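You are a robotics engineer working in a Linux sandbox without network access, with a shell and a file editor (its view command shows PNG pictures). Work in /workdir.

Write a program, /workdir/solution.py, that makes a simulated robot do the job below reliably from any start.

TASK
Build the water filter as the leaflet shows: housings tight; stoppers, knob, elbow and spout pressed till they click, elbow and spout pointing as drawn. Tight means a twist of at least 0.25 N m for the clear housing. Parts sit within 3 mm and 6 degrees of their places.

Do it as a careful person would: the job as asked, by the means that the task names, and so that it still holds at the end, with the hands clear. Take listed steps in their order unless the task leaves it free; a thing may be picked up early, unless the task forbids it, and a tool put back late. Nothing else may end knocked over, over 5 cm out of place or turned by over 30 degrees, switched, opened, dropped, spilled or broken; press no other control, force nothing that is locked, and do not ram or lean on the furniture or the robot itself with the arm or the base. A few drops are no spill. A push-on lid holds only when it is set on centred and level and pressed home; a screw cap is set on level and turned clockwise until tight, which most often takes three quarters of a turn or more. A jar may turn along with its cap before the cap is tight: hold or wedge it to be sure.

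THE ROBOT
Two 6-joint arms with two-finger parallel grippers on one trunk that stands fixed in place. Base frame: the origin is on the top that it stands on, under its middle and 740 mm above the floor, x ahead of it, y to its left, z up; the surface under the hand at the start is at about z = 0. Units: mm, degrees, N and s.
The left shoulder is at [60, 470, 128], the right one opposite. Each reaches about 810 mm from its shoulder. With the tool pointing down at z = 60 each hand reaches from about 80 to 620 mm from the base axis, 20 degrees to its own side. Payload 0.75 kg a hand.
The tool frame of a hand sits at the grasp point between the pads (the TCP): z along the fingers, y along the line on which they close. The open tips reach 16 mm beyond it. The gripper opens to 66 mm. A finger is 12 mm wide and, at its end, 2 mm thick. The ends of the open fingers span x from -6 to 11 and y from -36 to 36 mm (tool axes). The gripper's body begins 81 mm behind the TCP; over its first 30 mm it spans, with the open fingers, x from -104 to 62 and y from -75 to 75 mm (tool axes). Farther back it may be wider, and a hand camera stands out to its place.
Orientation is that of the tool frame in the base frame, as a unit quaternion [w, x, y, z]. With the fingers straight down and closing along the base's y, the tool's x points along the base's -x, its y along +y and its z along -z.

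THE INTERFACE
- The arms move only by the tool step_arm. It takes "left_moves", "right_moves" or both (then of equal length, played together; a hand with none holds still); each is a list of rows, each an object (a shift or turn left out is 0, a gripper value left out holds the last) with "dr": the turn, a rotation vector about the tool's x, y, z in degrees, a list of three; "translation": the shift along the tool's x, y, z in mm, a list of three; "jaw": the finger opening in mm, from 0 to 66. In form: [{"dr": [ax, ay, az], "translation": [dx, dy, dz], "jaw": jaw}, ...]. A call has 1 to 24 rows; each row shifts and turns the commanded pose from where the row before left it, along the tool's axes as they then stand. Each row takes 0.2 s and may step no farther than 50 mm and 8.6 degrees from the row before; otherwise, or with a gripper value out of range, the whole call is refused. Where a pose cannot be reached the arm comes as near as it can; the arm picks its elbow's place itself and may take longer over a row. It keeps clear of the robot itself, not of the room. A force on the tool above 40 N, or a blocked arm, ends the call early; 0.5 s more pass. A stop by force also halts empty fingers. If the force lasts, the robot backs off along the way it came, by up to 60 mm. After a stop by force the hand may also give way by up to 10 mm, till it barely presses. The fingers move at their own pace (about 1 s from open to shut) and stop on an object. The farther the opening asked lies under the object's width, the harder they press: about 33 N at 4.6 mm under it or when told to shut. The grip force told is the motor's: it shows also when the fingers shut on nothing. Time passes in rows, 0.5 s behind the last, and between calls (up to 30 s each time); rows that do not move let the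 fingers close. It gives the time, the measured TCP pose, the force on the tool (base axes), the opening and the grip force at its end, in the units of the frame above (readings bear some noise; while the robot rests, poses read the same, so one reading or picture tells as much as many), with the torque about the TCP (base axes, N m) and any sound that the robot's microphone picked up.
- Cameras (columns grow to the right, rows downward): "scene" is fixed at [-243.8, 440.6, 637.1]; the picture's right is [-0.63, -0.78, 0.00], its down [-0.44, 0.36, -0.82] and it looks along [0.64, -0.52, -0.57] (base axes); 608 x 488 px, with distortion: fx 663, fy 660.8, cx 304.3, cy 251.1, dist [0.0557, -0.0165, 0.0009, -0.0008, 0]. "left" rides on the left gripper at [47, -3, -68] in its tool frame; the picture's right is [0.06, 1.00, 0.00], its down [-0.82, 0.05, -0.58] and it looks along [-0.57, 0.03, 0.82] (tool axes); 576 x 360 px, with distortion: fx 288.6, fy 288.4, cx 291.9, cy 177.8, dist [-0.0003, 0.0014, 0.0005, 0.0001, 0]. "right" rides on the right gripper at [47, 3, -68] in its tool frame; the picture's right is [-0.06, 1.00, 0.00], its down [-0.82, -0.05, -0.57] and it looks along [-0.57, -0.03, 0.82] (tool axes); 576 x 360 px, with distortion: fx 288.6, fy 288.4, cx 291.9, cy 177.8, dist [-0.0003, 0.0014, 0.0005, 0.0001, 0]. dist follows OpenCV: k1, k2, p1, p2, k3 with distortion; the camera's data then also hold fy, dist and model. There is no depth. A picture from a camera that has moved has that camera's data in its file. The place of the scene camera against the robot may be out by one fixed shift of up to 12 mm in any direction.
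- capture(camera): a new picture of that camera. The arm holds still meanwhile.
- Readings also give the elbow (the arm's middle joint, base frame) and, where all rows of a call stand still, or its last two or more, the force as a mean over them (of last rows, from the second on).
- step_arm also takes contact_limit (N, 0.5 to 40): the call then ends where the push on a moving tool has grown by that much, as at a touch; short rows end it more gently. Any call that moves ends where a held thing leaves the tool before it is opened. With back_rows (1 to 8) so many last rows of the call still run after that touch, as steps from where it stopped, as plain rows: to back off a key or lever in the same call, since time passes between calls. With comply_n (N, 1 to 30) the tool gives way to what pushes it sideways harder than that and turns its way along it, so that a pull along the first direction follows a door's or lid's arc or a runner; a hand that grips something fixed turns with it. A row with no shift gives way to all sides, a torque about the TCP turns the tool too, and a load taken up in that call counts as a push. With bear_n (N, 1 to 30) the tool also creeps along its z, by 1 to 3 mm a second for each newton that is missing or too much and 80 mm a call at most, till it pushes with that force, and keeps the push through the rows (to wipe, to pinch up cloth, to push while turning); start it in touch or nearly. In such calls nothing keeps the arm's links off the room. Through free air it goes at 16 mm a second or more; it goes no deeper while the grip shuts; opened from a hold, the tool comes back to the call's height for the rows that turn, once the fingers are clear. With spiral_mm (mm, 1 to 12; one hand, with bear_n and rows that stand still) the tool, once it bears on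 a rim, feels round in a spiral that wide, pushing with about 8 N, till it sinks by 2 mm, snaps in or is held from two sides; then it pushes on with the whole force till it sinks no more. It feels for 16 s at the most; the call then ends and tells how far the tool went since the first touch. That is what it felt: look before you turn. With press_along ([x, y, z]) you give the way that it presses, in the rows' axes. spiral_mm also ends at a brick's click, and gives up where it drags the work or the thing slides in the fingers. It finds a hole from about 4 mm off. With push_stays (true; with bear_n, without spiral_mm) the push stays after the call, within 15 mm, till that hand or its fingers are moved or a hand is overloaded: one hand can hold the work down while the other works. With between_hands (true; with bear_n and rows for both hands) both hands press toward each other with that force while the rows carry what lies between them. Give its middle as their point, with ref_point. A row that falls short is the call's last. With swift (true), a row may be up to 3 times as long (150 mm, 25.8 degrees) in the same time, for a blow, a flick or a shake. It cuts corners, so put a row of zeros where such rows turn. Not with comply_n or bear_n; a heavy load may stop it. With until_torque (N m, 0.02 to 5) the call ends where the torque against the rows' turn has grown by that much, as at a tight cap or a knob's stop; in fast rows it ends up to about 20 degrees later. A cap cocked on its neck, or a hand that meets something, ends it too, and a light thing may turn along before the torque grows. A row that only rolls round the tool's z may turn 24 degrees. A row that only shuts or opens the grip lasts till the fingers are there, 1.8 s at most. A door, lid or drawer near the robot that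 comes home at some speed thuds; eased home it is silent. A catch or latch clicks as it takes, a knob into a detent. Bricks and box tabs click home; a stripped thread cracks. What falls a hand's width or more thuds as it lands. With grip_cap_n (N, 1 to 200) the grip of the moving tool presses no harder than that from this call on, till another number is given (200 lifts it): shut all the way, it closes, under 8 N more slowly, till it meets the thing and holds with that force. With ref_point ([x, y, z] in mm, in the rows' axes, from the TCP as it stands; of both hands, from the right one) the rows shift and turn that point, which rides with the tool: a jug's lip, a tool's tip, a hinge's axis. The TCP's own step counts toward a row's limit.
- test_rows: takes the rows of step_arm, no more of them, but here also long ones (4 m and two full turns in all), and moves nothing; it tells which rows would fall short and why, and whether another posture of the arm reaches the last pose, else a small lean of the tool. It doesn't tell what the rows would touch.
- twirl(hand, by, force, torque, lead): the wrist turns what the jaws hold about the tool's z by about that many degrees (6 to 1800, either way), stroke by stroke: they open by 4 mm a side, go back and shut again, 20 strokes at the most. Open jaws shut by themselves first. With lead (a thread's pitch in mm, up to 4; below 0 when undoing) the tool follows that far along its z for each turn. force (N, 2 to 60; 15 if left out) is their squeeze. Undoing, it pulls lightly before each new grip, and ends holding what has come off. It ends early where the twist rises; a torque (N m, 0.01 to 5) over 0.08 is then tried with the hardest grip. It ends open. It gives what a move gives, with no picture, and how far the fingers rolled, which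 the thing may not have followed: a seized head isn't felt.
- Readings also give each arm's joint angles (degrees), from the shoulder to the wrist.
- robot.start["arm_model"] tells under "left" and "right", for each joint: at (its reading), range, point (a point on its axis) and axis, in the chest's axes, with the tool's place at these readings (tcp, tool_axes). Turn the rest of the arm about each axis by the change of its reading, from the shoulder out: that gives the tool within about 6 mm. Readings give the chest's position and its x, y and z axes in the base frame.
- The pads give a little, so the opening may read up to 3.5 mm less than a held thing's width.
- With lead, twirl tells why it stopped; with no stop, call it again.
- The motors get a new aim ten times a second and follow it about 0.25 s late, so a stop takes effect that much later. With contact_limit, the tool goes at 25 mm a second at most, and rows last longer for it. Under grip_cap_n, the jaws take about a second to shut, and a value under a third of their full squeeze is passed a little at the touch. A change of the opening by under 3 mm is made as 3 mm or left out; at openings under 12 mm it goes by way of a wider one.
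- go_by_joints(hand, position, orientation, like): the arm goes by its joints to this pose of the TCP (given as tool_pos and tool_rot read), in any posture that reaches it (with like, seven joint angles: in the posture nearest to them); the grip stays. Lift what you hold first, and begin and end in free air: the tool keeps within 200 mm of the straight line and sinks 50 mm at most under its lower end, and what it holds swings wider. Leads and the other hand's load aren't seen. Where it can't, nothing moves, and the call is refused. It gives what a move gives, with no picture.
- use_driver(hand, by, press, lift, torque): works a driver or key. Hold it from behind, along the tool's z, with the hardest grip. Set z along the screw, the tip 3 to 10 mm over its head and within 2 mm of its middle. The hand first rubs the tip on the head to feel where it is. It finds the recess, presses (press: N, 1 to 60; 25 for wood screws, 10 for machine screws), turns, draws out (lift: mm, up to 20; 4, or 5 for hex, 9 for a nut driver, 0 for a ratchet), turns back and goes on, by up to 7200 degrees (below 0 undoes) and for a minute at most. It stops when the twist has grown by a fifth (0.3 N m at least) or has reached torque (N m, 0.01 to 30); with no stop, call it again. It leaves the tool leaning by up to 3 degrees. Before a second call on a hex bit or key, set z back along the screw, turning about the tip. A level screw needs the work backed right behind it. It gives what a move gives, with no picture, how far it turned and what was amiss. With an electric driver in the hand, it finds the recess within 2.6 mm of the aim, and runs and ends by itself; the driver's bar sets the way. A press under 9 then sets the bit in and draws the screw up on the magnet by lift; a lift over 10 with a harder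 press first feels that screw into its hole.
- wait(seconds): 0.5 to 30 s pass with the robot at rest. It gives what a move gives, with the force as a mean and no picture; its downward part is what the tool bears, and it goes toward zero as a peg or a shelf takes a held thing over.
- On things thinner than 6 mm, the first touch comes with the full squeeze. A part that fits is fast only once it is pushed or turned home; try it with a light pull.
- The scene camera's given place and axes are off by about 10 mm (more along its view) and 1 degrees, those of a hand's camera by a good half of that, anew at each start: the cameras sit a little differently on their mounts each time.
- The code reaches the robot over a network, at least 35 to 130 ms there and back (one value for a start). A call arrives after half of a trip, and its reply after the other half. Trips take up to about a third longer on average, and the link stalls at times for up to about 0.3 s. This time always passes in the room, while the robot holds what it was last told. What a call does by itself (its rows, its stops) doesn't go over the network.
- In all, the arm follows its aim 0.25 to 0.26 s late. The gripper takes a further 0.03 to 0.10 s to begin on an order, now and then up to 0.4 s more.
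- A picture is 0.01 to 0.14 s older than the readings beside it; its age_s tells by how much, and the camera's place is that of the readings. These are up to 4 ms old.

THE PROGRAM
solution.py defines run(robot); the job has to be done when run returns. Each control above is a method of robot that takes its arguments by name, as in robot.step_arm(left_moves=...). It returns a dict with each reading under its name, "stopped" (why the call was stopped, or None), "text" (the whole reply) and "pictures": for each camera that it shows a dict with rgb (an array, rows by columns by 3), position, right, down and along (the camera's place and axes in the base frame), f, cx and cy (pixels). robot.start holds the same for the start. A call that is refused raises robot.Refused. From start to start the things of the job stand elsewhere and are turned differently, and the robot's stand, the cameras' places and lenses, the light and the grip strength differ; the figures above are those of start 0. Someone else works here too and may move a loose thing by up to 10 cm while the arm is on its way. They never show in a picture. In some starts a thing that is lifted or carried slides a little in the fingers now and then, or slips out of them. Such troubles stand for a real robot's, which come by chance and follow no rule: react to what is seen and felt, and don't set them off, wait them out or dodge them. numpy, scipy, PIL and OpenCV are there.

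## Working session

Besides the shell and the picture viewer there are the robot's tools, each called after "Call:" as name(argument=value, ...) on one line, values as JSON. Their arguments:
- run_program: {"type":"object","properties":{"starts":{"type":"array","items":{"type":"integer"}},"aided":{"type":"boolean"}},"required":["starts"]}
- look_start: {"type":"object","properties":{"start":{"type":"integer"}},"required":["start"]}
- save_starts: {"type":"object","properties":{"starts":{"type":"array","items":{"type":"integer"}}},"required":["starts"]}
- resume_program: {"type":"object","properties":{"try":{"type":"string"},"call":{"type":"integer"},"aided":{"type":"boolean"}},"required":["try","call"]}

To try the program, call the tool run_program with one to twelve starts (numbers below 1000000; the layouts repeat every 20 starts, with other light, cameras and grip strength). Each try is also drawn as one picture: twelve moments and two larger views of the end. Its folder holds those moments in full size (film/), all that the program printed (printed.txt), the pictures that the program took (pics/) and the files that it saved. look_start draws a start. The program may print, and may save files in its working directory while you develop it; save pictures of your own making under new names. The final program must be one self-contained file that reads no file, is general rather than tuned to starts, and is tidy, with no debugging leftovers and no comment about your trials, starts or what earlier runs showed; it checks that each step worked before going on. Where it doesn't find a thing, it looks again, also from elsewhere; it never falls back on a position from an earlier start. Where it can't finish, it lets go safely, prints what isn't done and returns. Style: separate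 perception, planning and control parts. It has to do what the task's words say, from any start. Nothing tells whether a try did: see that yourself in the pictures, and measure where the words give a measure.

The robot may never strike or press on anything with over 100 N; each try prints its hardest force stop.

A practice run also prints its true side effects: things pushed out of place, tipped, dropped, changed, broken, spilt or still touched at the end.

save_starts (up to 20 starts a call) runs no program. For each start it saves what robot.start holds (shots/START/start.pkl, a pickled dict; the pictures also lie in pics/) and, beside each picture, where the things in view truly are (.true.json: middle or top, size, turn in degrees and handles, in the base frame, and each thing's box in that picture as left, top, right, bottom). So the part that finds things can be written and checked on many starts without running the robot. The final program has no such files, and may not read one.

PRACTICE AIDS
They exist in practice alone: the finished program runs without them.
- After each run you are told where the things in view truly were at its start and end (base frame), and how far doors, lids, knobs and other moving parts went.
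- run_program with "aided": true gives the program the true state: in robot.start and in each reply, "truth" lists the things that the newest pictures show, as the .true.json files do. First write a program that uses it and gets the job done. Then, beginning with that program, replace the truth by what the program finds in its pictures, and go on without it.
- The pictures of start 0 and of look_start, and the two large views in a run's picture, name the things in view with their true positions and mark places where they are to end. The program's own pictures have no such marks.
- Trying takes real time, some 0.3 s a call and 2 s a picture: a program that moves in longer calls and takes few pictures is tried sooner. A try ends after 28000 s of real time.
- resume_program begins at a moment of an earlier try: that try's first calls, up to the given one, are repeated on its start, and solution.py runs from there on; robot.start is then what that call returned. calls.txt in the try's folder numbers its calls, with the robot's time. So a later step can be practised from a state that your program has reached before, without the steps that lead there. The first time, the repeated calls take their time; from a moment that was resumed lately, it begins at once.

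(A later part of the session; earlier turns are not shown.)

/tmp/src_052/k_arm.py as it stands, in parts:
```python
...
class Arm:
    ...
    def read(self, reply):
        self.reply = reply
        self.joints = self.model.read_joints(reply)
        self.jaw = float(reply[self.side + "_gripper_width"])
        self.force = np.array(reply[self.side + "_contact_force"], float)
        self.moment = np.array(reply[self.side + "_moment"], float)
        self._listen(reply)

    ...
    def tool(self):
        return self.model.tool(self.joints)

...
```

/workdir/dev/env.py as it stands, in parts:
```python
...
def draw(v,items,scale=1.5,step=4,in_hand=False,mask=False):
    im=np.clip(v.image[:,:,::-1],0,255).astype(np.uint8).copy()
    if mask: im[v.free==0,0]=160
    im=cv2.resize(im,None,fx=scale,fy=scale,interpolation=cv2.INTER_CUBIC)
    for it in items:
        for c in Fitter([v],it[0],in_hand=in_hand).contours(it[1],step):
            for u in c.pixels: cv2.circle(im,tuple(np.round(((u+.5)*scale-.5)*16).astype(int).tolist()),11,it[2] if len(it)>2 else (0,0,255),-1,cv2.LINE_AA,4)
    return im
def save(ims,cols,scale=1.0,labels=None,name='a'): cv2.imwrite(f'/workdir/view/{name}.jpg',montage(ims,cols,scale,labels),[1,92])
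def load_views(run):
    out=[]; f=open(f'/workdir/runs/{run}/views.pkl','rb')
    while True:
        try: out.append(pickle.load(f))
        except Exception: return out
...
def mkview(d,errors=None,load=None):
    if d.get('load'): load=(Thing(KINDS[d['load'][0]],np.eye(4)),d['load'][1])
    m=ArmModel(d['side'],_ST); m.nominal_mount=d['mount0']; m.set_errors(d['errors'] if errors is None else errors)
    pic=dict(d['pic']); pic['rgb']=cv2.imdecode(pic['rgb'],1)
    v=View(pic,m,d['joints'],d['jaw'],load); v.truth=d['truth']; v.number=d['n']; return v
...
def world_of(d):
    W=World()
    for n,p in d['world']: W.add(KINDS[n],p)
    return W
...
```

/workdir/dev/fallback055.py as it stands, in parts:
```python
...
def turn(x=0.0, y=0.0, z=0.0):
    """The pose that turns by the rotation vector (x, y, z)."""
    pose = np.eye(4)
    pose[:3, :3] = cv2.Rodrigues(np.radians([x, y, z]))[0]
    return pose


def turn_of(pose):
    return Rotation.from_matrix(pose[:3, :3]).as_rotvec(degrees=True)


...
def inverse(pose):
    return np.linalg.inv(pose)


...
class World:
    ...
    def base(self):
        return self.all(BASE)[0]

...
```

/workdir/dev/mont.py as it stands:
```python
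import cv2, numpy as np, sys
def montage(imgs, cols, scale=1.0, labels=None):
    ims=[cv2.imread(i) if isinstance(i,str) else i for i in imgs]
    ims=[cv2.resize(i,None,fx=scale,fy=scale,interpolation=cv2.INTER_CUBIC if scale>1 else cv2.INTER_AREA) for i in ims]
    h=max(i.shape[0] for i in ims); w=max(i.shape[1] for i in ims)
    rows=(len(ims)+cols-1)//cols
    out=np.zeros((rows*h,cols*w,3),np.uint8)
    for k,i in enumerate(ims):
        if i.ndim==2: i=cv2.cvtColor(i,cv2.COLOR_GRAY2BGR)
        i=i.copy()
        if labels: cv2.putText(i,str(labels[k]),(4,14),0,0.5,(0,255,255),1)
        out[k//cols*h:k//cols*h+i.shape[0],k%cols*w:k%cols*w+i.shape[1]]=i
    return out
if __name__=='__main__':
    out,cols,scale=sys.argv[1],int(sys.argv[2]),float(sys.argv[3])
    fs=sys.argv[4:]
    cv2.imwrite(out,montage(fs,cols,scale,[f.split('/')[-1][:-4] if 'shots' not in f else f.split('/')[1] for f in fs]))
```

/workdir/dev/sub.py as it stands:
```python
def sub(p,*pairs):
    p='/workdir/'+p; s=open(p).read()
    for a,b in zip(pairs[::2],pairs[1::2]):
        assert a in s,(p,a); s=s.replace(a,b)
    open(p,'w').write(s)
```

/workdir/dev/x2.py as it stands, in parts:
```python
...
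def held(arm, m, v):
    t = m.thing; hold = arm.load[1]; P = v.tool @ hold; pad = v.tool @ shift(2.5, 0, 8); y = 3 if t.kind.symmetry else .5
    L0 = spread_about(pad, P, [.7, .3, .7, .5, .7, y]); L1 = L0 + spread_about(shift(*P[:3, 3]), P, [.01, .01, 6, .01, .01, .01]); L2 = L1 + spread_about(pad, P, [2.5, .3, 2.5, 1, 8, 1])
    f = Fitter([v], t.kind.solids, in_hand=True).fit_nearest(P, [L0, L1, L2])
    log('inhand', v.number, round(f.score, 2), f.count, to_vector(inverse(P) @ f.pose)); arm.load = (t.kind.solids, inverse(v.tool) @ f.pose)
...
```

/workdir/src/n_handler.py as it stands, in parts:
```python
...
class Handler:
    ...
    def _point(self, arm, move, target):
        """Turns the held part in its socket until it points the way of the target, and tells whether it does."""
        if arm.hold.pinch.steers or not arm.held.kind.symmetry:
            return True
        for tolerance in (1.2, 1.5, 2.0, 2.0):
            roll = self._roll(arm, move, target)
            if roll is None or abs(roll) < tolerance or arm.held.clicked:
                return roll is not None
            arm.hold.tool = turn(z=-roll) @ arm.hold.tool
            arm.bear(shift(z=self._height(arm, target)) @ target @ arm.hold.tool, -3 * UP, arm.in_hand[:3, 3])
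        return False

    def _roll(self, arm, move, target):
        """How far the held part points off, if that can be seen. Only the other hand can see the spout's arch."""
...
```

```bash
cd /workdir && ls runs | tail -20; ls runs/057_start268 runs/057_start270; cat dev/env.py; cat dev/rec.py
```

```text
052_start251
052_start253
052_start257
055_start260
055_start262
055_start265
055_start268
055_start270
055_start272
055_start274
055_start276
056_start268
057_start140
057_start148
057_start154
057_start260
057_start262
057_start268
057_start270
057_start274
runs/057_start268:
calls.txt
film
film.png
log.txt
pics
printed.txt
snaps.pkl
solution.py
views.pkl

runs/057_start270:
calls.txt
film
film.png
log.txt
pics
printed.txt
snaps.pkl
solution.py
views.pkl
import glob, pickle, sys, json, time, os
os.environ['OPENBLAS_NUM_THREADS']='1'
sys.path.insert(0,'/workdir/dev')
for _f in sorted(glob.glob('/workdir/src/*.py')): exec(compile(open(_f).read(),_f,'exec'))
from mont import montage
np.set_printoptions(precision=2, suppress=True, linewidth=200)
def draw(v,items,scale=1.5,step=4,in_hand=False,mask=False):
    im=np.clip(v.image[:,:,::-1],0,255).astype(np.uint8).copy()
    if mask: im[v.free==0,0]=160
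    im=cv2.resize(im,None,fx=scale,fy=scale,interpolation=cv2.INTER_CUBIC)
    for it in items:
        for c in Fitter([v],it[0],in_hand=in_hand).contours(it[1],step):
            for u in c.pixels: cv2.circle(im,tuple(np.round(((u+.5)*scale-.5)*16).astype(int).tolist()),11,it[2] if len(it)>2 else (0,0,255),-1,cv2.LINE_AA,4)
    return im
def save(ims,cols,scale=1.0,labels=None,name='a'): cv2.imwrite(f'/workdir/view/{name}.jpg',montage(ims,cols,scale,labels),[1,92])
def load_views(run):
    out=[]; f=open(f'/workdir/runs/{run}/views.pkl','rb')
    while True:
        try: out.append(pickle.load(f))
        except Exception: return out
_ST=pickle.load(open('/workdir/shots/0/start.pkl','rb'))
def mkview(d,errors=None,load=None):
    if d.get('load'): load=(Thing(KINDS[d['load'][0]],np.eye(4)),d['load'][1])
    m=ArmModel(d['side'],_ST); m.nominal_mount=d['mount0']; m.set_errors(d['errors'] if errors is None else errors)
    pic=dict(d['pic']); pic['rgb']=cv2.imdecode(pic['rgb'],1)
    v=View(pic,m,d['joints'],d['jaw'],load); v.truth=d['truth']; v.number=d['n']; return v
def crop(v,items,centre,size,out=400,step=3,in_hand=False,flip=True):
    c=v.pixels(np.array([centre],float))[0]; d=apply(inverse(v.pose),centre)[2]; half=size/2*v.focal[0]/d; s=out/(2*half)
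    sg=-1 if flip else 1
    M=np.array([[sg*s,0,out/2-sg*s*c[0]],[0,sg*s,out/2-sg*s*c[1]]])
    im=cv2.warpAffine(np.clip(v.image[:,:,::-1],0,255).astype(np.uint8),M,(out,out),flags=cv2.INTER_CUBIC)
    for it in items:
        for k in Fitter([v],it[0],in_hand=in_hand).contours(it[1],step):
            for u in k.pixels@M[:,:2].T+M[:,2]: cv2.circle(im,tuple(np.round(u*16).astype(int).tolist()),14,it[2] if len(it)>2 else (0,0,255),-1,cv2.LINE_AA,4)
    return im
def strength(v,solids,T,px=1.5,blockers=()):
    cs=Fitter([v],solids,blockers).contours(T,px)
    if not cs: return np.zeros(0)
    c=cs[0]; return length(sample(v.slope_x,c.pixels)*c.normals[:,:1]+sample(v.slope_y,c.pixels)*c.normals[:,1:])
def tune(par,build,vts,keys,span=1.5,N=9):
    for k in keys:
        ds=np.linspace(-span,span,N); sc=[]
        for d in ds:
            S=build({**par,k:par[k]+d}); sc.append(np.mean(np.sqrt(np.concatenate([strength(v,S,T) for v,T in vts]))))
        i=int(np.clip(np.argmax(sc),1,N-2)); l,m,r=sc[i-1:i+2]
        par[k]=round(float(par[k]+ds[i]+np.clip(0.5*(l-r)/min(l-2*m+r,-1e-9),-1,1)*(ds[1]-ds[0])),2)
    return par
KINDS={k.name:k for k in list(globals().values())+CARTRIDGES if isinstance(k,Kind)}
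def replayed(run):
    E,TH=pickle.load(open(f'/workdir/runs/{run}/replay.pkl','rb')); W=World()
    for n,p in TH:
        if KINDS[n].rests: W.add(KINDS[n],p)
    W.mark_explored(); return W,[mkview(d,E[d['side']=='right']) for d in load_views(run)]
def snap(run,call):
    f=open(f'/workdir/runs/{run}/snaps.pkl','rb')
    while (d:=pickle.load(f))[0]<call: pass
    W=World(); W.things=[]
    for n,p,m,s in [e for e in d[1] if e[0] in KINDS]: t=W.add(KINDS[n],p); t.mounted,t.sure=m,s
    M=[ArmModel(s,_ST) for s in('left','right')]
    for m,s in zip(M,d[2]): m.nominal_mount=s['M']; m.set_errors(s['E'])
    return W,M,[[(KINDS[n],p) for n,p in s] for s in d[3]],d[2]
def world_of(d):
    W=World()
    for n,p in d['world']: W.add(KINDS[n],p)
    return W
class _Fake:
    def __init__(s,cam,side): s.mount=ArmModel(side,_ST).mount; s.T=cam@inverse(s.mount)
    def tool(s,j): return s.T
def picview(path,jaw):
    j=json.load(open(path[:-4]+'.json')); j['rgb']=cv2.imread(path)[:,:,::-1]
    return View(j,_Fake(given_camera_pose(j),'left' if 'left' in path else 'right'),None,jaw)
def on_base(v,B):
    best=None
    for k in range(6):
        r=np.random.default_rng(k); g=(v.tool@from_vector(r.normal(size=6)*(4,4,4,2,2,2)*(k>0))@inverse(v.tool))@B
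        f=Fitter([v],BASE.solids[:1]+[post(*n,157,173,17.8) for n in NECKS]+[post(*n,37,51,25.9,'as') for n in NECKS]+BASE.solids[10:11]).fit(g,spread_about(v.tool,g,[7,7,7,3,3,3]),6)
        if best is None or f.score*f.count>best.score*best.count: best=f
    v.model.T=B@inverse(best.pose)@v.model.T; v.refresh(); return best
def relook(run,name,V,jaw=66.0):
    side='left' if 'left' in name else 'right'; d=[d for d in V if d['side']==side][-1]
    m=ArmModel(side,_ST); m.nominal_mount=d['mount0']; m.set_errors(d['errors']); p=f'/workdir/runs/{run}/pics/{name}'
    j=json.load(open(p+'.json')); j['rgb']=cv2.imread(p+'.png')[:,:,::-1]
    return View(j,m,solve_chain(m.nominal_root,given_camera_pose(j)@inverse(m.nominal_mount)),jaw)


# ---- dev recorder ----
import pickle as _pickle, time as _time, traceback as _tb, sys as _sys, json as _json
np.set_printoptions(precision=1, suppress=True, linewidth=220)
_LOG = open('log.txt', 'w'); _VIEWS = open('views.pkl', 'wb'); _N = dict(calls=0, views=0, t=0, truth=None)
def log(*a):
    print(f"[{_N['calls']}]", *[round(float(x), 2) if isinstance(x, (float, np.floating)) else x for x in a], file=_LOG); _LOG.flush()
class Rec:
    def __init__(s, robot): s._r = robot; s.start = robot.start; s.Refused = robot.Refused; s.truth = robot.start.get('truth')
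    def __getattr__(s, name):
        def call(**kw):
            if _N['calls'] > MAX_CALLS: raise RuntimeError('too many calls')
            r = getattr(s._r, name)(**kw); _N['calls'] += 1; s.truth = _N['truth'] = r.get('truth'); _N['t'] = r.get('time', _N['t'])
            if name == 'capture':
                s.pic = list(r['pictures'].values())[0]
                if 'heard' in r.get('text', ''): log('CAPTURE', r['text'][:300])
            else:
                extra = [l for l in r['text'].split('\n') if l and not l.startswith(('left_', 'right_', 'chest', 'time', 'left joints allow', 'right joints allow', 'truth', 'stops so far'))]
                if extra or r['stopped']: log('<<', ' | '.join(extra)[:170])
            return r
        return call
def _wrap(owner, name, after=None, before=None):
    f = owner[name] if isinstance(owner, dict) else getattr(owner, name)
    def g(*a, **k):
        if before: before(*a, **k)
        r = f(*a, **k)
        if after: after(r, *a, **k)
        return r
    if isinstance(owner, dict): owner[name] = g
    else: setattr(owner, name, staticmethod(g) if isinstance(owner.__dict__[name], staticmethod) else g)
def _looked(v, self):
    v.number = _N['views']; _N['views'] += 1; pic = dict(self.robot.pic); pic['rgb'] = cv2.imencode('.jpg', np.asarray(pic['rgb']), [cv2.IMWRITE_JPEG_QUALITY, 98, cv2.IMWRITE_JPEG_SAMPLING_FACTOR, cv2.IMWRITE_JPEG_SAMPLING_FACTOR_444])[1]; W = _N['job'].world
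    _pickle.dump(dict(n=v.number, call=_N['calls'], tag=_sys._getframe(2).f_code.co_name, side=self.side, pic=pic, joints=v.joints, jaw=v.jaw, errors=self.model.errors.copy(), mount0=self.model.nominal_mount, truth=self.robot.truth,
                      load=self.held and (self.held.kind.name, self.in_hand), world=[(t.kind.name, t.pose.copy()) for t in W.things if t is not self.held and t.kind.rests]), _VIEWS); _VIEWS.flush()
_wrap(Arm, 'look', _looked)
_TN = {'white cartridge': 'sediment', 'black cartridge': 'carbon', 'orange cartridge': 'ceramic'}
def tstr(t):
    c = sorted([u for u in _N['truth'] or [] if _TN.get(t.kind.name, t.kind.name) in u['name']], key=lambda u: length(u['centre'] - t.middle))
    return f"TRUE {np.array(c[0]['centre'])} y{c[0]['yaw']} t{c[0]['tilt']}" if c else ''
def pstr(t): return f"{t.kind.name} {t.middle} y{wrap(heading(t.pose[:3, 0]) + 180):.0f} t{angle_between(t.pose[:3, 2], UP):.0f}"
def _fit(tag, kind, f, pose): log(' ', tag, f"v{_N['views'] - 1} q{quality(kind, f):.2f} n{f.count}", f.pose[:3, 3] - pose[:3, 3], turn_of(f.pose @ inverse(pose)))
_G = globals()
_wrap(_G, 'track', lambda f, fitter, kind, pose, reach=1: reach == 1 and _fit('track', kind, f, pose))
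_wrap(_G, 'track_socket', lambda f, fitter, pose, seat: log('  socket', f'{f.score:.2f} n{f.count}', (f.pose @ inverse(pose) @ seat - seat)[:3, 3], turn_of(f.pose @ inverse(pose))))
_wrap(_G, 'track_in_hand', lambda f, v, r: _fit('inhand', v.load[0].kind, f, v.tool @ v.load[1]))
_wrap(_G, 'track_roll', lambda f, fitter, kind, pose: _fit('rollfit', kind, f, pose))
_wrap(Handler, '_roll', lambda r, s, arm, m, t: log('  ROLL', r, tstr(Thing(arm.held.kind, t)), tstr(s.world.base)))
_wrap(Finder, 'find', lambda r, s, c, rad, *a, **k: log('  find', f"v{_N['views'] - 1} r{rad}", s.kind.name, [f"{s.merit(f):.2f} {pstr(Thing(s.kind, f.pose))[len(s.kind.name):]}" for f in r]))
_wrap(Handler, 'take', None, lambda s, m: log('MOVE', pstr(m.thing), m.side, f'w{m.hold.pinch.width} lean{m.hold.lean} cost{m.cost:.1f} ->', m.end[:3, 3], f'd{m.source.depth},{m.place.depth}', f"{_N['t']:.0f}s"))
_wrap(Handler, '_grip', lambda arm, s, m, *a: log('  grip jaw', arm.jaw, arm.reply[arm.side + '_gripper_force'], 'off', to_vector(inverse(m.hold.tool) @ arm.hold.tool)[:3], tstr(m.thing)))
_wrap(Handler, '_lower', lambda r, s, arm, T, p: log('  lower', 'ok' if r else 'BLOCKED', (arm.tool @ arm.in_hand - T)[:3, 3], 'f', arm.force))
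_wrap(Arm, 'bear', lambda r, arm, pose, F, point=(0, 0, 0): F[2] < -5 and log('  bear', -F[2], apply(arm.tool, point), 'f', arm.force))
_wrap(Handler, '_look_back', lambda r, s, arm, t: log('  put', pstr(t), 'sure' if t.sure else 'UNSURE', tstr(t)))
_wrap(Handler, '_grip_anew', lambda r, s, arm, hold: log('ANEW', to_vector(inverse(hold.tool) @ arm.hold.tool), arm.jaw))
_TW = []
_wrap(Screwing, 'make_stroke', lambda r, s: s.tight and log('  stroke', s.arm.side, s.stroke, 'lean', s.hold.lean, 'free', np.round(100 * np.array(s.free_twists)).astype(int)))
_wrap(Screwing, '_turn_to', lambda r, s, *a, **k: _TW.append(round(100 * s.arm.moment[2])))
_wrap(Screwing, '_wind_up', lambda r, s: log('  windup', round(s.turned), s.tight, _TW), lambda s: _TW.__init__([round(100 * s.arm.moment[2])]))
_wrap(Handler, 'screw', lambda r, *a: log('SCREWED', r))
_wrap(Handler, 'press_home', lambda r, *a: log('POKE', a[1].clicked))
for _n in ('pressing_stance', 'steering_stance'): _wrap(Planner, _n, lambda m, s, t, _n=_n: log('STANCE', _n[:5], pstr(t), 'askew', min(askew(t, q) for q in s.world.seats(t.kind)), m.side, f'w{m.hold.pinch.width} lean{m.hold.lean} cost{m.cost:.1f}'))
_wrap(Scout, 'examine', lambda r, s, t, *a: log('EXAMINE', r, pstr(t), tstr(t)))
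_wrap(Scout, 'search', None, lambda s, t: log('SEARCH', pstr(t), tstr(t)))
_wrap(Job, '_recover', None, lambda s, e: log('FAILURE', repr(e), [f.name for f in _tb.extract_tb(e.__traceback__) if f.name != 'g'][2:]))
def _snapshot(job, *a):
    arms = [dict({k: getattr(a, k) for k in ('command', 'goal', 'sag', 'leaning', 'joints', 'jaw')}, E=a.model.errors, M=a.model.nominal_mount) for a in job.rig.arms.values()]
    _pickle.dump((_N['calls'], [(t.kind.name, t.pose, t.mounted, t.sure) for t in job.world.things], arms, [[(k.name, p) for k, p in s] for s in job.open_steps]), _SNAPS); _SNAPS.flush()
_SNAPS = open('snaps.pkl', 'wb'); _wrap(Job, '_advance', None, _snapshot)
_wrap(Job, '__init__', lambda r, s, robot: _N.update(job=s))
def restore(robot, folder, call):
    f = open(f'/workdir/runs/{folder}/snaps.pkl', 'rb'); K = {k.name: k for k in list(_G.values()) + CARTRIDGES if isinstance(k, Kind)}
    while (d := _pickle.load(f))[0] < call: pass
    assert d[0] == call, d[0]
    robot.start = _pickle.load(open('/workdir/shots/0/start.pkl', 'rb')); job = Job(robot); W = job.world; W.things = []; _N['calls'] = call
    for n, p, m, s in [e for e in d[1] if e[0] in K]: t = W.add(K[n], p); t.mounted, t.sure = m, s
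    for a, s in zip(job.rig.arms.values(), d[2]): a.model.nominal_mount = s.pop('M'); a.model.set_errors(s.pop('E')); a.__dict__.update(s)
    job.open_steps = [[(K[n], p) for n, p in s] for s in d[3]]; return job
_run = run
def run(robot):
    robot = Rec(robot); t = _time.process_time()
    try:
        if not RESUME: return _run(robot)
        job = restore(robot, *RESUME); EXPERIMENT(job); job.stand_clear()
    except GiveUp as e: log('GIVEUP', e)
    except Exception: log(_tb.format_exc()); print('dev: exception')
    finally: log('END', f"{_N['t']:.0f}s cpu {_time.process_time() - t:.0f}s views {_N['views']}")
MAX_CALLS = 1700; RESUME = None; EXPERIMENT = Job.build
```

```bash
cd /workdir && cat > /tmp/e1.py <<'EOF'
exec(open('/workdir/dev/sub.py').read())
sub('src/n_handler.py', '''            roll = self._roll(arm, move, target)
            if roll is None or abs(roll) < tolerance or arm.held.clicked:
                return roll is not None
            arm.hold.tool = turn(z=-roll) @ arm.hold.tool
            arm.bear''', '''            roll = self._roll(arm, move, target)
            if roll is None:
                return False
            believed = turn_of(inverse(target) @ arm.model.tool(arm.goal) @ arm.in_hand)[2]
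            arm.hold.tool = turn(z=believed - roll) @ arm.hold.tool
            if abs(roll) < tolerance or arm.held.clicked:
                return True
            arm.bear''')
EOF
python3 /tmp/e1.py; cat src/k_arm.py src/l_rig.py; grep -n "socket\|EXAMINE\|MOVE\|FAILURE\|SCREWED" runs/057_start268/log.txt | awk -F'[][]' '$2>=380 && $2<=780' | cut -c1-200
```

```text
# =============================================================================
# Control, part one: moving one soft arm to true poses.
# =============================================================================

JOINT_STIFFNESS = np.radians([150.0, 350.0, 250.0, 40.0, 55.0, 12.0])
JAW_OPEN = 66.0
BORNE = 22.0


class Stopped(Failure):
    """A motion did not get to its end."""


class Stiff(Stopped):
    """A turn ended because the twist against it grew."""


class Arm:
    """Sends rows to one arm, keeps track of what it was told and closes the loop on its readings."""

    def __init__(self, robot, side):
        self.robot, self.side = robot, side
        self.model = ArmModel(side, robot.start)
        self.work, self.held, self.hold = None, None, None
        self.sag = np.zeros(6)
        self.read(robot.start)
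        self._forget_command()

    def read(self, reply):
        self.reply = reply
        self.joints = self.model.read_joints(reply)
        self.jaw = float(reply[self.side + "_gripper_width"])
        self.force = np.array(reply[self.side + "_contact_force"], float)
        self.moment = np.array(reply[self.side + "_moment"], float)
        self._listen(reply)

    def _listen(self, reply):
        """A click at any moment tells that the part that this arm works on has gone home."""
        heard = " ".join(line for line in reply.get("text", "").splitlines() if line.startswith("heard"))
        if self.work and self.work.kind.clicks and ("snap" in heard or "click" in heard):
            self.work.clicked = True

    def _forget_command(self):
        self.command = self.model.nominal_tool(self.joints)
        self.goal, self.leaning = self.joints.copy(), np.zeros(6)

    @property
    def aim(self):
        return solve_chain(self.model.nominal_root, self.command)

    @property
    def play(self):
        """How far friction lets each joint lag; at the shoulder it grows with the reach."""
        reach = length(self.model.links(self.goal)[4][:2, 3] - self.model.root[:2, 3])
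        return np.array([0.09, 0.0014 * reach, 0.27, 0.06, 0.08, 0.06])

    @property
    def tool(self):
        return self.model.tool(self.joints)

    @property
    def in_hand(self):
        """The pose of the held part in the tool frame."""
        return inverse(self.hold.tool)

    @property
    def balls(self):
        """The hand and what it holds, for keeping clear of things."""
        load = [as_balls(apply(self.in_hand, self.held.kind.skin), 2.0)] if self.held else []
        return np.vstack([hand_balls(self.jaw)] + load)

    def joints_for(self, poses):
        joints = self.model.joints_for(poses)
        if not reachable(joints, 5.0).all():
            raise NoWay(f"the {self.side} arm cannot reach the pose")
        return joints

    def look(self):
        reply = self.robot.capture(camera=self.side)
        self._listen(reply)
        load = self.held and (self.held, self.in_hand)
        return View(reply["pictures"][self.side], self.model, self.joints, self.jaw, load)

    def send(self, rows, **options):
        for first in range(0, len(rows), 24):
            self.read(self.robot.step_arm(**{self.side + "_moves": rows[first:first + 24]}, **options))
            stopped = self.reply["stopped"] or ("out of reach" if "out of reach" in self.reply["text"] else None)
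            if stopped:
                self._forget_command()
                if "torque grew" in stopped:
                    raise Stiff(stopped)
                self.sag = np.zeros(6)
            if self.held and ("left the tool" in self.reply["text"] or self.jaw < 0.4 * self.hold.pinch.width):
                thing, self.held = self.held, None
                thing.pose = self.tool @ self.in_hand
                thing.pose[2, 3] -= apply(thing.pose, thing.kind.skin)[:, 2].min()
                raise Lost(thing)
            if stopped:
                raise Stopped(f"the {self.side} arm stopped: {stopped}")

    def drive(self, aims, step, least=1, **options):
        """Leads the command through these joint angles. The robot takes rows to a tenth."""
        aims, rows = np.clip(aims, np.maximum(self.model.limits[:, 0], JOINTS_LOW - 6), self.model.limits[:, 1]), []
        for here, there in zip([self.aim, *aims], aims):
            probe = self.model.nominal_tool(np.linspace(here, there, 7))
            moves = np.array([to_vector(inverse(a) @ b) for a, b in zip(probe, probe[1:])])
            count = 6 * max(length(moves[:, :3]).max() / step, length(moves[:, 3:]).max() / min(7.8, step))
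            for pose in self.model.nominal_tool(np.linspace(here, there, max(least, int(np.ceil(count))) + 1)[1:]):
                move = np.round(to_vector(inverse(self.command) @ pose), 1)
                self.command = self.command @ from_vector(move)
                rows.append({"translation": move[:3].tolist(), "dr": move[3:].tolist()})
        self.send(rows, **options)

    def follow(self, path, step=35.0, learn=0.6, **options):
        """Goes through joint angles, leading each joint by its sag and play, and learns the sag."""
        aims, last = [], self.joints
        for goal in path:
            self.leaning = np.clip(self.leaning + (goal - last) / 0.12, -1, 1)
            aims.append(goal + self.sag + self.play * self.leaning)
            self.goal = last = goal
        self.drive(aims, step, **options)
        self.sag += learn * np.clip(self.goal - self.joints, -1.5, 1.5)

    def glide(self, pose, step=15.0, learn=0.6):
        """Goes to a true pose in a straight line."""
        start = self.model.tool(self.goal)
        move = to_vector(inverse(start) @ pose)
        count = max(1, int(np.ceil(max(length(move[:3]) / (0.9 * step), length(move[3:]) / 6.5))))
        poses = np.array([blend(start, pose, (k + 1) / count) for k in range(count)])
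        self.follow(self.joints_for(poses), step, learn)

    def bear(self, pose, force, point=(0, 0, 0)):
        """Holds a pose while this point of the tool frame pushes with a force, given in base axes."""
        self.goal = self.joints_for(pose)
        levers = np.degrees(joint_motions(self.model.links(self.goal), shift(*apply(pose, point)))[:3]) / 1000
        strain = levers.T @ force / JOINT_STIFFNESS
        self.leaning = np.clip(self.leaning + strain / 0.2, -1, 1)
        self.drive([self.goal + self.sag + self.play * self.leaning + strain], 4.0, 2)

    def ease(self):
        """Stops pushing, and stays where the hand is."""
        with contextlib.suppress(Stopped, NoWay):
            self.bear(self.tool, np.zeros(3))

    def settle(self, pose, point=(0, 0, 0), sideways=0.6, upward=1.5, tries=6):
        """Corrects until this point of the tool frame rests where the pose puts it, or something bears the hand."""
        for _ in range(tries):
            miss = apply(pose, point) - apply(self.tool, point)
            if length(miss[:2]) < sideways and abs(miss[2]) < upward and length(turn_of(inverse(pose) @ self.tool)) < 1:
                break
            self.glide(pose)
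            if self.force[2] > BORNE:
                break

    def set_jaw(self, opening, force=None):
        for _ in range(3):
            with contextlib.suppress(Stopped):
                return self.send([{"jaw": float(opening)}], **({} if force is None else {"grip_cap_n": force}))
        raise Stopped(f"the {self.side} hand's fingers are held up")


PARKED = np.array([0.0, -25.0, 85.0, 0.0, 105.0, 0.0])


class Rig:
    """Both arms among the things on the table. One works while the other is parked."""

    def __init__(self, robot):
        self.arms = {side: Arm(robot, side) for side in ("left", "right")}
        self.models = [arm.model for arm in self.arms.values()]
        self.world = World()
        self.still = None

    def use(self, side):
        """Parks the other arm and gives this one."""
        for arm in self.arms.values():
            if arm.side != side and arm is not self.still:
                self.park(arm)
        return self.arms[side]

    @contextlib.contextmanager
    def holding_still(self, arm):
        """Lets the other arm move round this one, and parks it afterwards."""
        self.still, self.world.still_arms = arm, [arm_as_thing(arm.model, arm.joints)]
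        for other in self.arms.values():
            other.work = arm.work
        try:
            yield
            self.use(arm.side)
        finally:
            self.still, self.world.still_arms = None, []

    def park(self, arm):
        if np.abs(arm.goal - PARKED).max() > 1:
            self.travel(arm, PARKED)

    def travel(self, arm, joints):
        for stop in Router(self.world, arm.model, arm.balls, arm.held).route(arm.goal, joints):
            arm.follow([stop], 40.0)

    def approach(self, arm, tool, opening):
        """Brings the hand to a pose with its fingers this far apart; it travels with the narrower opening."""
        if opening < arm.jaw - 2:
            arm.set_jaw(opening)
        self.travel(arm, arm.joints_for(tool))
        if opening > arm.jaw + 1:
            arm.set_jaw(opening)

    def views_of(self, target, distance):
        """Pictures of one or more points from three sides, by the nearest empty hand that can see them."""
        empty = [arm for arm in self.arms.values() if not arm.held]
        for arm in sorted(empty, key=lambda arm: abs(length(target - arm.model.root[:3, 3]).mean() - 350)):
            views = []
            for wish in ((0, 20, 50), (30, 0, 0), (0, -20, -50)):
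                with contextlib.suppress(NoWay):
                    views.append(self.look_at(arm.side, target, (distance, *wish)))
            if len(views) > 1:
                return views
        return []

    def look_at(self, side, target, wish):
        arm = self.use(side)
        hand = np.vstack([arm.balls, hand_balls(JAW_OPEN)])
        with contextlib.suppress(Stopped):
            self.travel(arm, vantage(self.world, arm.model, hand, np.atleast_2d(target), wish, arm.held))
        if arm.jaw < JAW_OPEN - 4 and not arm.held:
            arm.set_jaw(JAW_OPEN)
        return arm.look()
119:[407] SCREWED 1107.54
120:[407] MOVE housing [ 496.1 -406.3   72.1] y180 t0 right w50.5 lean0 cost6.3 -> [287.2 -97.4  46. ] d0.0,104.0 622s
124:[424]   socket 0.83 n52 [-0.6  0.3 -0.1] [ 0.  0. -0.]
129:[453]   socket 0.89 n160 [ 0.6 -0.1 -0.3] [ 0.1 -0.  -0.2]
133:[493] SCREWED 1105.89
134:[493] MOVE housing [ 496.8 -320.9   72.1] y180 t0 right w50.5 lean20 cost6.8 -> [279.2  -2.6  46. ] d0.0,104.0 773s
138:[508]   socket 0.97 n19 [-0.6 -0.2 -0.1] [-0.  0.  0.]
143:[535]   socket 0.90 n152 [ 0.  -1.2 -0.4] [0.  0.  0.1]
147:[571] SCREWED 1102.44
148:[571] MOVE drip catcher [ 320.5 -424.8   14. ] y-112 t0 right w46 lean-10 cost8.9 -> [362.9 -61.9  35. ] d0.0,8.0 913s
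152:[591]   socket 0.53 n195 [-0.2 -1.  -0.4] [-0.  -0.1  0.2]
157:[607] MOVE knob [ 374.9 -308.6   12.8] y180 t0 right w29.5 lean-10 cost7.1 -> [ 370.  -143.6   37.6] d0.0,12.0 965s
161:[619]   socket 0.63 n187 [-0.8  0.3 -0.3] [ 0.  0. -0.]
170:[645] EXAMINE True elbow [ 418.3 -310.7   13. ] y76 t90 TRUE [ 419. -305.   12.] y77.0 t90
171:[645] MOVE elbow [ 418.3 -310.7   13. ] y76 t90 right w35 lean-50 cost18.4 -> [ 393.2 -335.4    3.4] d0.0,16.0 1005s
175:[660]   socket 0.76 n87 [-0.4  0.2 -0.1] [ 0. -0.  0.]
180:[673] MOVE elbow [ 384.3 -331.9   21.6] y-21 t0 right w18 lean-20 cost7.9 -> [ 374.8 -209.1   32.5] d16.0,12.0 1055s
184:[689]   socket 0.75 n57 [ 0.2 -0.1 -0.1] [ 0.  -0.   2.3]
196:[716]   socket 0.51 n464 [0.  0.5 0.2] [ 0.  -0.  -2.5]
197:[716] EXAMINE True elbow [ 375.9 -218.3   50.4] y98 t0 TRUE [ 376. -213.   52.] y99.0 t0
198:[716] MOVE spout [ 409.1 -449.    78.9] y-91 t4 right w9 lean40 cost13.0 -> [345.5  24.9  38. ] d16.0,16.0 1106s
202:[732]   socket 0.52 n54 [-0.1  1.   0.3] [ 0.   0.  -0.2]
207:[745]   socket 0.74 n67 [ 0.  -0.5 -0. ] [-0.   0.  -1.6]
212:[759]   socket 0.72 n67 [ 0.  -0.1 -0. ] [-0.   0.  -0.1]
217:[773]   socket 0.75 n69 [-0.  0.  0.] [-0.   0.  -0.1]
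```

```bash
cd /workdir && sed -n 95,300p src/e_vision.py; awk -F'[][]' '$2>=673 && $2<=1000' runs/057_start268/log.txt | cut -c1-190 | head -90
```

```text
        offsets = np.arange(-reach - 1, reach + 1.01, 0.5)
        grid = pixels[:, None] + offsets[None, :, None] * normals[:, None]
        x, y = sample(self.slope_x, grid), sample(self.slope_y, grid)
        across = length(x * normals[:, None, :1] + y * normals[:, None, 1:])
        along = length(y * normals[:, None, :1] - x * normals[:, None, 1:])
        peaks = ((across >= np.roll(across, 1, 1)) & (across > np.roll(across, -1, 1)) & (across > 1.8 * along)
                 & (sample(self.inside if whole else self.free, grid) > 0.99))
        merit = (peaks * np.sqrt(across) * np.exp(-0.5 * (offsets / reach) ** 2))[:, 1:-1]
        rows, best = np.arange(len(pixels)), merit.argmax(1) + 1
        before, peak, after = (across[rows, best + k] for k in (-1, 0, 1))
        weights = np.clip((peak - 3) / 14, 0, 1) * (merit.max(1) > 0)
        fine = 0.25 * (before - after) / np.minimum(before - 2 * peak + after, -1e-6)
        return np.where(weights > 0, offsets[best] + fine, 0.0), weights


def balancing_gains(colours):
    """Gains for red, green and blue that make the picture's brighter half grey and of a standard brightness."""
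    light = colours.mean(1)
    cast = np.median((colours / (light[:, None] + 1e-6))[light >= np.median(light)], axis=0)
    return 180.0 / max(np.percentile(light, 92), 90.0) / np.clip(cast, 0.8, 1.25)


def finger_points(points, jaw, side):
    return (np.array(points, float) + (0, jaw / 2, 0)) * (1, side, 1)


def sample(image, pixels):
    """The image's values at an array of pixels; zero outside it."""
    grid = pixels.astype(np.float32)
    values = cv2.remap(image, grid if grid.ndim == 3 else grid[None], None, cv2.INTER_LINEAR, borderValue=0)
    return values if grid.ndim == 3 else values[0]


class Contour:
    """The edges that a shape at some pose should show in one view, and how they move with the pose."""

    def __init__(self, view, points, tangents, in_camera):
        self.view = view
        self.pixels = view.project(apply(in_camera, points))
        ahead = unit(view.project(apply(in_camera, points + 0.05 * tangents)) - self.pixels)
        self.normals = np.column_stack([-ahead[:, 1], ahead[:, 0]])
        moves = [np.broadcast_to(axis, points.shape) for axis in np.eye(3)]
        moves += [np.radians(np.cross(axis, points)) for axis in np.eye(3)]
        moved = view.project(apply(in_camera, points + 0.01 * np.array(moves)))
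        self.motion = np.moveaxis(moved - self.pixels, 0, -1) / 0.01
        self.slope = np.einsum("ni,nik->nk", self.normals, self.motion)

    def match(self, moves, blur, whole):
        """The summed agreement with the picture's edges after each of many small moves."""
        pixels = self.pixels + (moves @ self.motion.reshape(-1, 6).T).reshape(len(moves), -1, 2)
        x, y = self.normals.T
        values = sample(self.view.edge_field(blur, whole), pixels)
        return values.reshape(len(moves), -1) @ np.column_stack([x * x - y * y, 2 * x * y]).ravel()


class Fit:
    """A fitted pose, the share of its edges that the pictures bear out, and the evidence for it."""

    def __init__(self, pose, score=0.0, count=0, information=None, pull=None):
        self.pose, self.score, self.count = pose, score, count
        self.information, self.pull = information, pull


class Fitter:
    """Finds the pose of one shape in some views. Blockers are things that may hide it."""

    def __init__(self, views, solids, blockers=(), in_hand=False):
        self.views, self.solids, self.blockers, self.in_hand = views, solids, blockers, in_hand

    def contours(self, pose, pixel_step):
        found = []
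        for view in self.views:
            in_camera = inverse(view.pose) @ pose
            eye = inverse(in_camera)[:3, 3]
            distance = max(60.0, min(solid.distance(eye) for solid in self.solids))
            points, tangents = outline_of(self.solids, eye, distance * pixel_step / view.focal[0])
            seen = self._visible(view, apply(pose, points)) if len(points) else []
            if np.sum(seen) >= 6:
                found.append(Contour(view, points[seen], tangents[seen], in_camera))
        return found

    def _visible(self, view, points):
        local = apply(inverse(view.pose), points)
        pixels = view.project(local)
        seen = sample(view.past_fingers if self.in_hand else view.free, pixels) > 0.99
        if self.in_hand:
            between = np.abs(apply(inverse(view.tool), points)[:, 1]) < view.jaw / 2 - 0.5
            seen |= between & (sample(view.inside, pixels) > 0.99)
        seen &= local[:, 2] > 15
        seen[seen] = ~behind(self.blockers, view.pose[:3, 3], points[seen])
        return seen

    def colour_share(self, colour, points):
        """The share of these points that show this colour, where they are in sight."""
        shown = [value for view in self.views
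                 for value in sample(view.colours[colour], view.pixels(points))[self._visible(view, points)]]
        return (sum(shown) + 0.1) / (len(shown) + 0.1)

    def fit(self, guess, covariance, tries=3):
        """The best fit near a guess; the covariance is that of the guess, in its own frame."""
        starts = [(np.zeros(6), 3.0)] + self._starts(guess, covariance, tries)
        fits = [self.refine(guess @ from_vector(move), guess, covariance, reach) for move, reach in starts]

        def merit(fit):
            move = to_vector(inverse(guess) @ fit.pose)
            return fit.score * fit.count / (fit.count + 10) - 0.004 * move @ np.linalg.solve(covariance, move)

        return max(fits, key=merit)

    def fit_nearest(self, guess, covariances):
        """The fit under the first covariance, unless a later and wider one bears out clearly more edges."""
        best = self.fit(guess, covariances[0], 1)
        for covariance in covariances[1:]:
            if best.score < 0.8:
                fit = self.fit(guess, covariance)
                if fit.score > best.score + 0.1 and fit.score * fit.count > best.score * best.count + 12:
                    best = fit
        return best

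    def _starts(self, guess, covariance, tries):
        """Promising moves away from the guess, by a random search that narrows down."""
        contours = self.contours(guess, 7.0) if tries else []
        if not contours:
            return []
        motion = np.vstack([contour.motion.reshape(-1, 6) for contour in contours])
        metric = 2 * motion.T @ motion / len(motion)
        doubt = np.sqrt(np.trace(metric @ covariance))
        random, root = np.random.default_rng(0), np.linalg.cholesky(covariance)
        moves = random.normal(size=(int(np.clip(100 * doubt, 300, 5000)), 6)) @ root.T
        moves[0] = 0
        blurs = [4.0, 4.0, 2.0, 2.0] if doubt > 12 else [2.0, 2.0, 1.2]
        for level, blur in enumerate(blurs):
            if level:
                nudges = random.normal(size=(len(moves), 120, 6)) @ root.T * 0.45 ** level
                nudges[:, 0] = 0
                moves = (moves[:, None] + nudges).reshape(-1, 6)
            merit = sum(contour.match(moves, blur, self.in_hand) for contour in contours)
            moves = distinct_best(moves, merit, metric, 1.5 * blur, 3 * tries)
        return [(move, min(3 + 0.2 * doubt, 10)) for move in moves[:tries]]

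    def refine(self, pose, guess, covariance, reach=3.0):
        """Draws the contour onto the nearest edges, by robust least squares."""
        stiffness = np.linalg.inv(covariance)
        for reach in np.geomspace(reach, 1.8, 5 if reach > 4.5 else 3):
            contours = self.contours(pose, 3.0)
            if not contours:
                return Fit(guess)
            edges = [c.view.find_edges(c.pixels, c.normals, round(2 * reach) / 2, self.in_hand) for c in contours]
            offsets, strengths = (np.concatenate(column) for column in zip(*edges))
            slope = np.vstack([contour.slope for contour in contours])
            home, move = to_vector(inverse(pose) @ guess), np.zeros(6)
            for _ in range(4):
                weights = strengths / (1 + ((offsets - slope @ move) / (0.3 * reach)) ** 2) ** 1.5
                information, pull = slope.T @ (weights[:, None] * slope), slope.T @ (weights * offsets)
                move = np.linalg.solve(information + stiffness, pull + stiffness @ home)
            pose = pose @ from_vector(move)
        borne_out = np.minimum(strengths * 5, 1) * np.exp(-0.5 * ((offsets - slope @ move) / 0.9) ** 2)
        return Fit(pose, float(borne_out.mean()), len(offsets), information, pull - information @ move)


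def behind(things, eye, points):
    """Which of the points are hidden from the eye by one of these things."""
    hidden = np.zeros(len(points), bool)
    for thing in things:
        back = inverse(thing.pose)
        local_eye, local = apply(back, eye), apply(back, points)
        near = thing.kind.bounds.blocks(local_eye, local, 0.0)
        if near.any():
            hidden[near] |= hidden_by(thing.kind.solids, local_eye, local[near], 0.3)
    return hidden


def distinct_best(moves, merit, metric, gap, count):
    """The best few moves that lie at least gap pixels from one another."""
    moves, chosen = moves[np.argsort(-merit)], []
    while len(moves) and len(chosen) < count:
        chosen.append(moves[0])
        apart = moves - moves[0]
        moves = moves[((apart @ metric) * apart).sum(1) > gap ** 2]
    return np.array(chosen)


def spread_about(frame, pose, spreads):
    """The covariance, in the pose's frame, of independent spreads along and about another frame's axes."""
    carry = carry_motion(inverse(pose) @ frame)
    return carry @ np.diag(np.square(spreads)) @ carry.T


class FingerFitter(Fitter):
    """Finds the fingers, and with them the tool frame, in one view."""

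    def __init__(self, view):
        edges = [finger_points(edge, view.jaw, side) for edge in FINGER_EDGES for side in (-1, 1)]
        super().__init__([view], [Lines(edges)], in_hand=True)

    def _visible(self, view, points):
        return sample(view.inside, view.pixels(points)) > 0.99

    def find(self, covariance):
        """A fit that both fingers bear out, or None. The camera may sit far from where it is said to."""
        view, moves = self.views[0], grid_of((-10, 0, 10), (-10, 0, 10), (-24, -12, 0, 12, 24))
        for move in moves[np.argsort(length(moves * (2, 2, 1)))]:
            fit = self.fit(shift(*view.pose[:3, :3] @ move) @ view.tool, covariance)
            if fit.score > 0.8:
                return fit
        return None
[673]   track v71 q0.98 n168 [ 0.1 -0.   0.3] [-0.1 -0.3 -0.5]
[673]   put elbow [ 384.3 -331.9   21.6] y-21 t0 sure TRUE [ 386. -327.   24.] y-20.0 t0
[673] MOVE elbow [ 384.3 -331.9   21.6] y-21 t0 right w18 lean-20 cost7.9 -> [ 374.8 -209.1   32.5] d16.0,12.0 1055s
[677]   track v72 q1.14 n131 [0.3 0.8 2. ] [-0.4 -0.2 -0.3]
[683]   grip jaw 16.4 32.8 off [0.3 0.  0.9] TRUE [ 386. -327.   24.] y-20.0 t0
[689]   inhand v73 q1.33 n227 [ 0.  -0.1  0.3] [0.  0.2 0.8]
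[689]   socket 0.75 n57 [ 0.2 -0.1 -0.1] [ 0.  -0.   2.3]
[699]   bear 7.0 [ 375.3 -209.1   34.5] f [-2.4 -1.1  7.6]
[699]   lower ok [0.3 0.1 2.1] f [-2.4 -1.1  7.6]
[700]   rollfit v74 q1.34 n227 [-0.1  0.  -0. ] [-0.1  0.1 -0. ]
[700]   ROLL -0.08 TRUE [ 376. -213.   53.] y98.0 t1 TRUE [319. -92.  33.] y95.0 t0
[701]   bear 12.0 [ 375.2 -209.4   34.4] f [ 0.4  1.  12.8]
[702]   bear 17.0 [ 375.3 -209.5   34.2] f [ 0.9  0.8 18.2]
[703] << heard: snap
[703]   bear 22.0 [ 375.  -209.6   33.1] f [ 4.8  3.4 19.1]
[707]   track v75 q0.85 n129 [-0.1 -0.3  0.2] [ 0.  -0.   0.3]
[707]   put elbow [ 376.2 -218.6   50.5] y98 t0 sure TRUE [ 376. -213.   52.] y99.0 t0
[716]   find v78 r30 elbow ['0.96  [ 375.9 -218.3   50.4] y98 t0']
[716]   socket 0.51 n464 [0.  0.5 0.2] [ 0.  -0.  -2.5]
[716] EXAMINE True elbow [ 375.9 -218.3   50.4] y98 t0 TRUE [ 376. -213.   52.] y99.0 t0
[716] MOVE spout [ 409.1 -449.    78.9] y-91 t4 right w9 lean40 cost13.0 -> [345.5  24.9  38. ] d16.0,16.0 1106s
[721]   track v79 q1.01 n345 [-0.   0.5 -0.8] [0.4 0.1 0.5]
[726]   grip jaw 8.3 32.8 off [-2.1  0.2 -1. ] TRUE [ 407. -446.   81.] y-90.0 t3
[732]   inhand v80 q1.01 n263 [-0.2  1.3  1. ] [ 0.3 -0.9  0. ]
[732]   socket 0.52 n54 [-0.1  1.   0.3] [ 0.   0.  -0.2]
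[742]   bear 7.0 [345.1  25.7  54.2] f [-0.7  1.1  8.7]
[743]   inhand v81 q1.12 n264 [ 0.3 -0.3  0.2] [-0.3 -0.3 -0.2]
[743]   lower BLOCKED [-0.2  0.5 16.3] f [-0.7  1.1  8.7]
[745]   inhand v82 q1.08 n265 [-0.   0.2 -0.1] [ 0.1 -0.  -0.2]
[745]   socket 0.74 n67 [ 0.  -0.5 -0. ] [-0.   0.  -1.6]
[756]   bear 7.0 [347.3  25.2  53.8] f [1.3 2.8 9.8]
[757]   inhand v83 q1.10 n264 [ 0.1 -0.4  0.1] [-0.3 -0.  -0.4]
[757]   lower BLOCKED [ 1.8  0.4 16. ] f [1.3 2.8 9.8]
[759]   inhand v84 q1.06 n264 [ 0.1  0.1 -0. ] [ 0.  -0.1 -0.3]
[759]   socket 0.72 n67 [ 0.  -0.1 -0. ] [-0.   0.  -0.1]
[770]   bear 7.0 [346.8  25.5  54.1] f [-6.7 -5.8  5.9]
[771]   inhand v85 q1.11 n264 [-0.  -0.1  0.1] [-0.   0.1 -0.4]
[771]   lower BLOCKED [-1.3  1.1 16.2] f [-6.7 -5.8  5.9]
[773]   inhand v86 q1.08 n263 [ 0.   0.  -0.1] [ 0.  -0.  -0.3]
[773]   socket 0.75 n69 [-0.  0.  0.] [-0.   0.  -0.1]
[784]   bear 7.0 [343.9  25.3  54. ] f [-0.3  0.1  9.2]
[785]   inhand v87 q1.11 n263 [-0.1 -0.1 -0. ] [-0.1  0.  -0.4]
[785]   lower BLOCKED [ 0.7  0.9 16. ] f [-0.3  0.1  9.2]
[787]   inhand v88 q1.09 n262 [ 0.1  0.2 -0.1] [ 0.1 -0.2 -0.2]
[787]   socket 0.72 n62 [ 0.  -0.2 -0. ] [-0.  0. -0.]
[794]   bear 7.0 [345.3  26.8  54. ] f [-8.3 -7.9  7. ]
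[795]   inhand v89 q1.10 n263 [-0.2 -0.4  0. ] [-0.4  0.2 -0.4]
[795]   lower BLOCKED [-0.5 -0.2 16.1] f [-8.3 -7.9  7. ]
[797]   inhand v90 q1.10 n261 [ 0.1  0.2 -0. ] [ 0.2 -0.1 -0.2]
[797]   socket 0.76 n68 [-0.   0.2  0.1] [ 0.   0.  -0.1]
[808]   bear 7.0 [345.9  22.1  54.1] f [-1.8 -1.8  8.8]
[809]   inhand v91 q1.05 n264 [ 0.   0.3 -0.1] [ 0.1 -0.1 -0.2]
[809]   lower BLOCKED [ 0.3  0.6 16. ] f [-1.8 -1.8  8.8]
[810] FAILURE Stopped('the spout does not go in') ['_bring', 'put']
[812]   inhand v92 q1.09 n261 [ 0.1 -0.1 -0. ] [-0.1 -0.1 -0.2]
[812]   socket 0.76 n64 [-0.   0.1  0. ] [ 0.   0.  -0.1]
[819]   bear 7.0 [344.6  24.3  53.7] f [-6.5 -5.2  7.7]
[820]   inhand v93 q1.06 n262 [-0.2  0.1 -0.1] [-0.   0.1 -0.4]
[820]   lower BLOCKED [-1.1 -0.  15.6] f [-6.5 -5.2  7.7]
[822]   inhand v94 q1.11 n262 [-0.1  0.  -0.1] [ 0.   0.  -0.1]
[822]   socket 0.76 n64 [ 0.  -0.3 -0.1] [-0.  0. -0.]
[832]   bear 7.0 [345.6  24.4  53.5] f [2.7 2.2 9.8]
[833]   inhand v95 q1.07 n264 [-0.1  0.2 -0.3] [-0.2 -0.2  0.2]
[833]   lower BLOCKED [-0.1  0.4 15.3] f [2.7 2.2 9.8]
[835]   inhand v96 q1.10 n263 [-0.1 -0.1 -0.1] [-0.2 -0.   0.4]
[835]   socket 0.75 n62 [ 0.  -0.3 -0.1] [-0.  0. -0.]
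[841]   bear 7.0 [349.   25.2  52.9] f [-5.7 -4.2  7.5]
[842]   inhand v97 q1.08 n262 [ 0.2 -0.2  0.3] [ 0.1  0.  -0. ]
[842]   lower BLOCKED [ 1.1  1.1 15.3] f [-5.7 -4.2  7.5]
[844]   inhand v98 q1.10 n261 [ 0.1 -0.1  0. ] [-0.  -0.1  0. ]
[844]   socket 0.76 n69 [-0.   0.3  0.1] [ 0.  0. -0.]
[852]   bear 7.0 [343.7  24.6  53.5] f [-7.9 -7.2  7.6]
[853]   inhand v99 q1.06 n265 [-0.   0.2 -0.1] [ 0.  -0.1  0. ]
[853]   lower BLOCKED [ 0.6  0.6 15.3] f [-7.9 -7.2  7.6]
[855]   inhand v100 q1.08 n261 [ 0.2 -0.2  0.3] [ 0.1  0.1 -0.2]
[855]   socket 0.78 n66 [ 0. -0. -0.] [-0. -0.  0.]
[863]   bear 7.0 [345.9  26.6  53.6] f [-6.7 -4.8  5.4]
[864]   inhand v101 q1.12 n261 [-0.1  0.1  0.1] [ 0.1  0.1 -0.1]
[864]   lower BLOCKED [ 0.2  0.1 15.7] f [-6.7 -4.8  5.4]
[866]   inhand v102 q1.12 n263 [0.1 0.  0.1] [ 0.1  0.  -0.1]
[866]   socket 0.76 n66 [ 0.  -0.1 -0. ] [-0. -0.  0.]
[877]   bear 7.0 [346.   22.5  53.8] f [-4.3 -4.2  9.6]
[878]   inhand v103 q1.05 n267 [-0.3  0.2 -0.1] [-0.   0.2 -0.3]
[878]   lower BLOCKED [ 0.1  1.2 15.8] f [-4.3 -4.2  9.6]
[888]   bear 7.0 [346.1  25.7  53.6] f [-1.4  0.2  8.1]
[889]   inhand v104 q1.09 n264 [ 0.1 -0.5  0.2] [-0.2  0.1 -0.3]
[889]   lower BLOCKED [ 1.   1.4 21.7] f [-1.4  0.2  8.1]
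[899]   find v107 r30 spout []
[899] EXAMINE False spout [387.2  35.4 127.6] y-166 t0 
[899] FAILURE Lost('the spout is not where it was') []
```

```bash
cd /workdir && cat > /tmp/v1.py <<'EOF'
exec(open('/workdir/dev/env.py').read())
V=load_views('057_start268')
ims=[]
for n in (73,77,80,82):
    d=V[n]; v=mkview(d); W=world_of(d)
    ims.append(draw(v,[(BASE.solids,W.base.pose,(0,255,0))],scale=1.6,step=6))
save(ims,2)
EOF
python3 /tmp/v1.py
```

```text
(no output)
```

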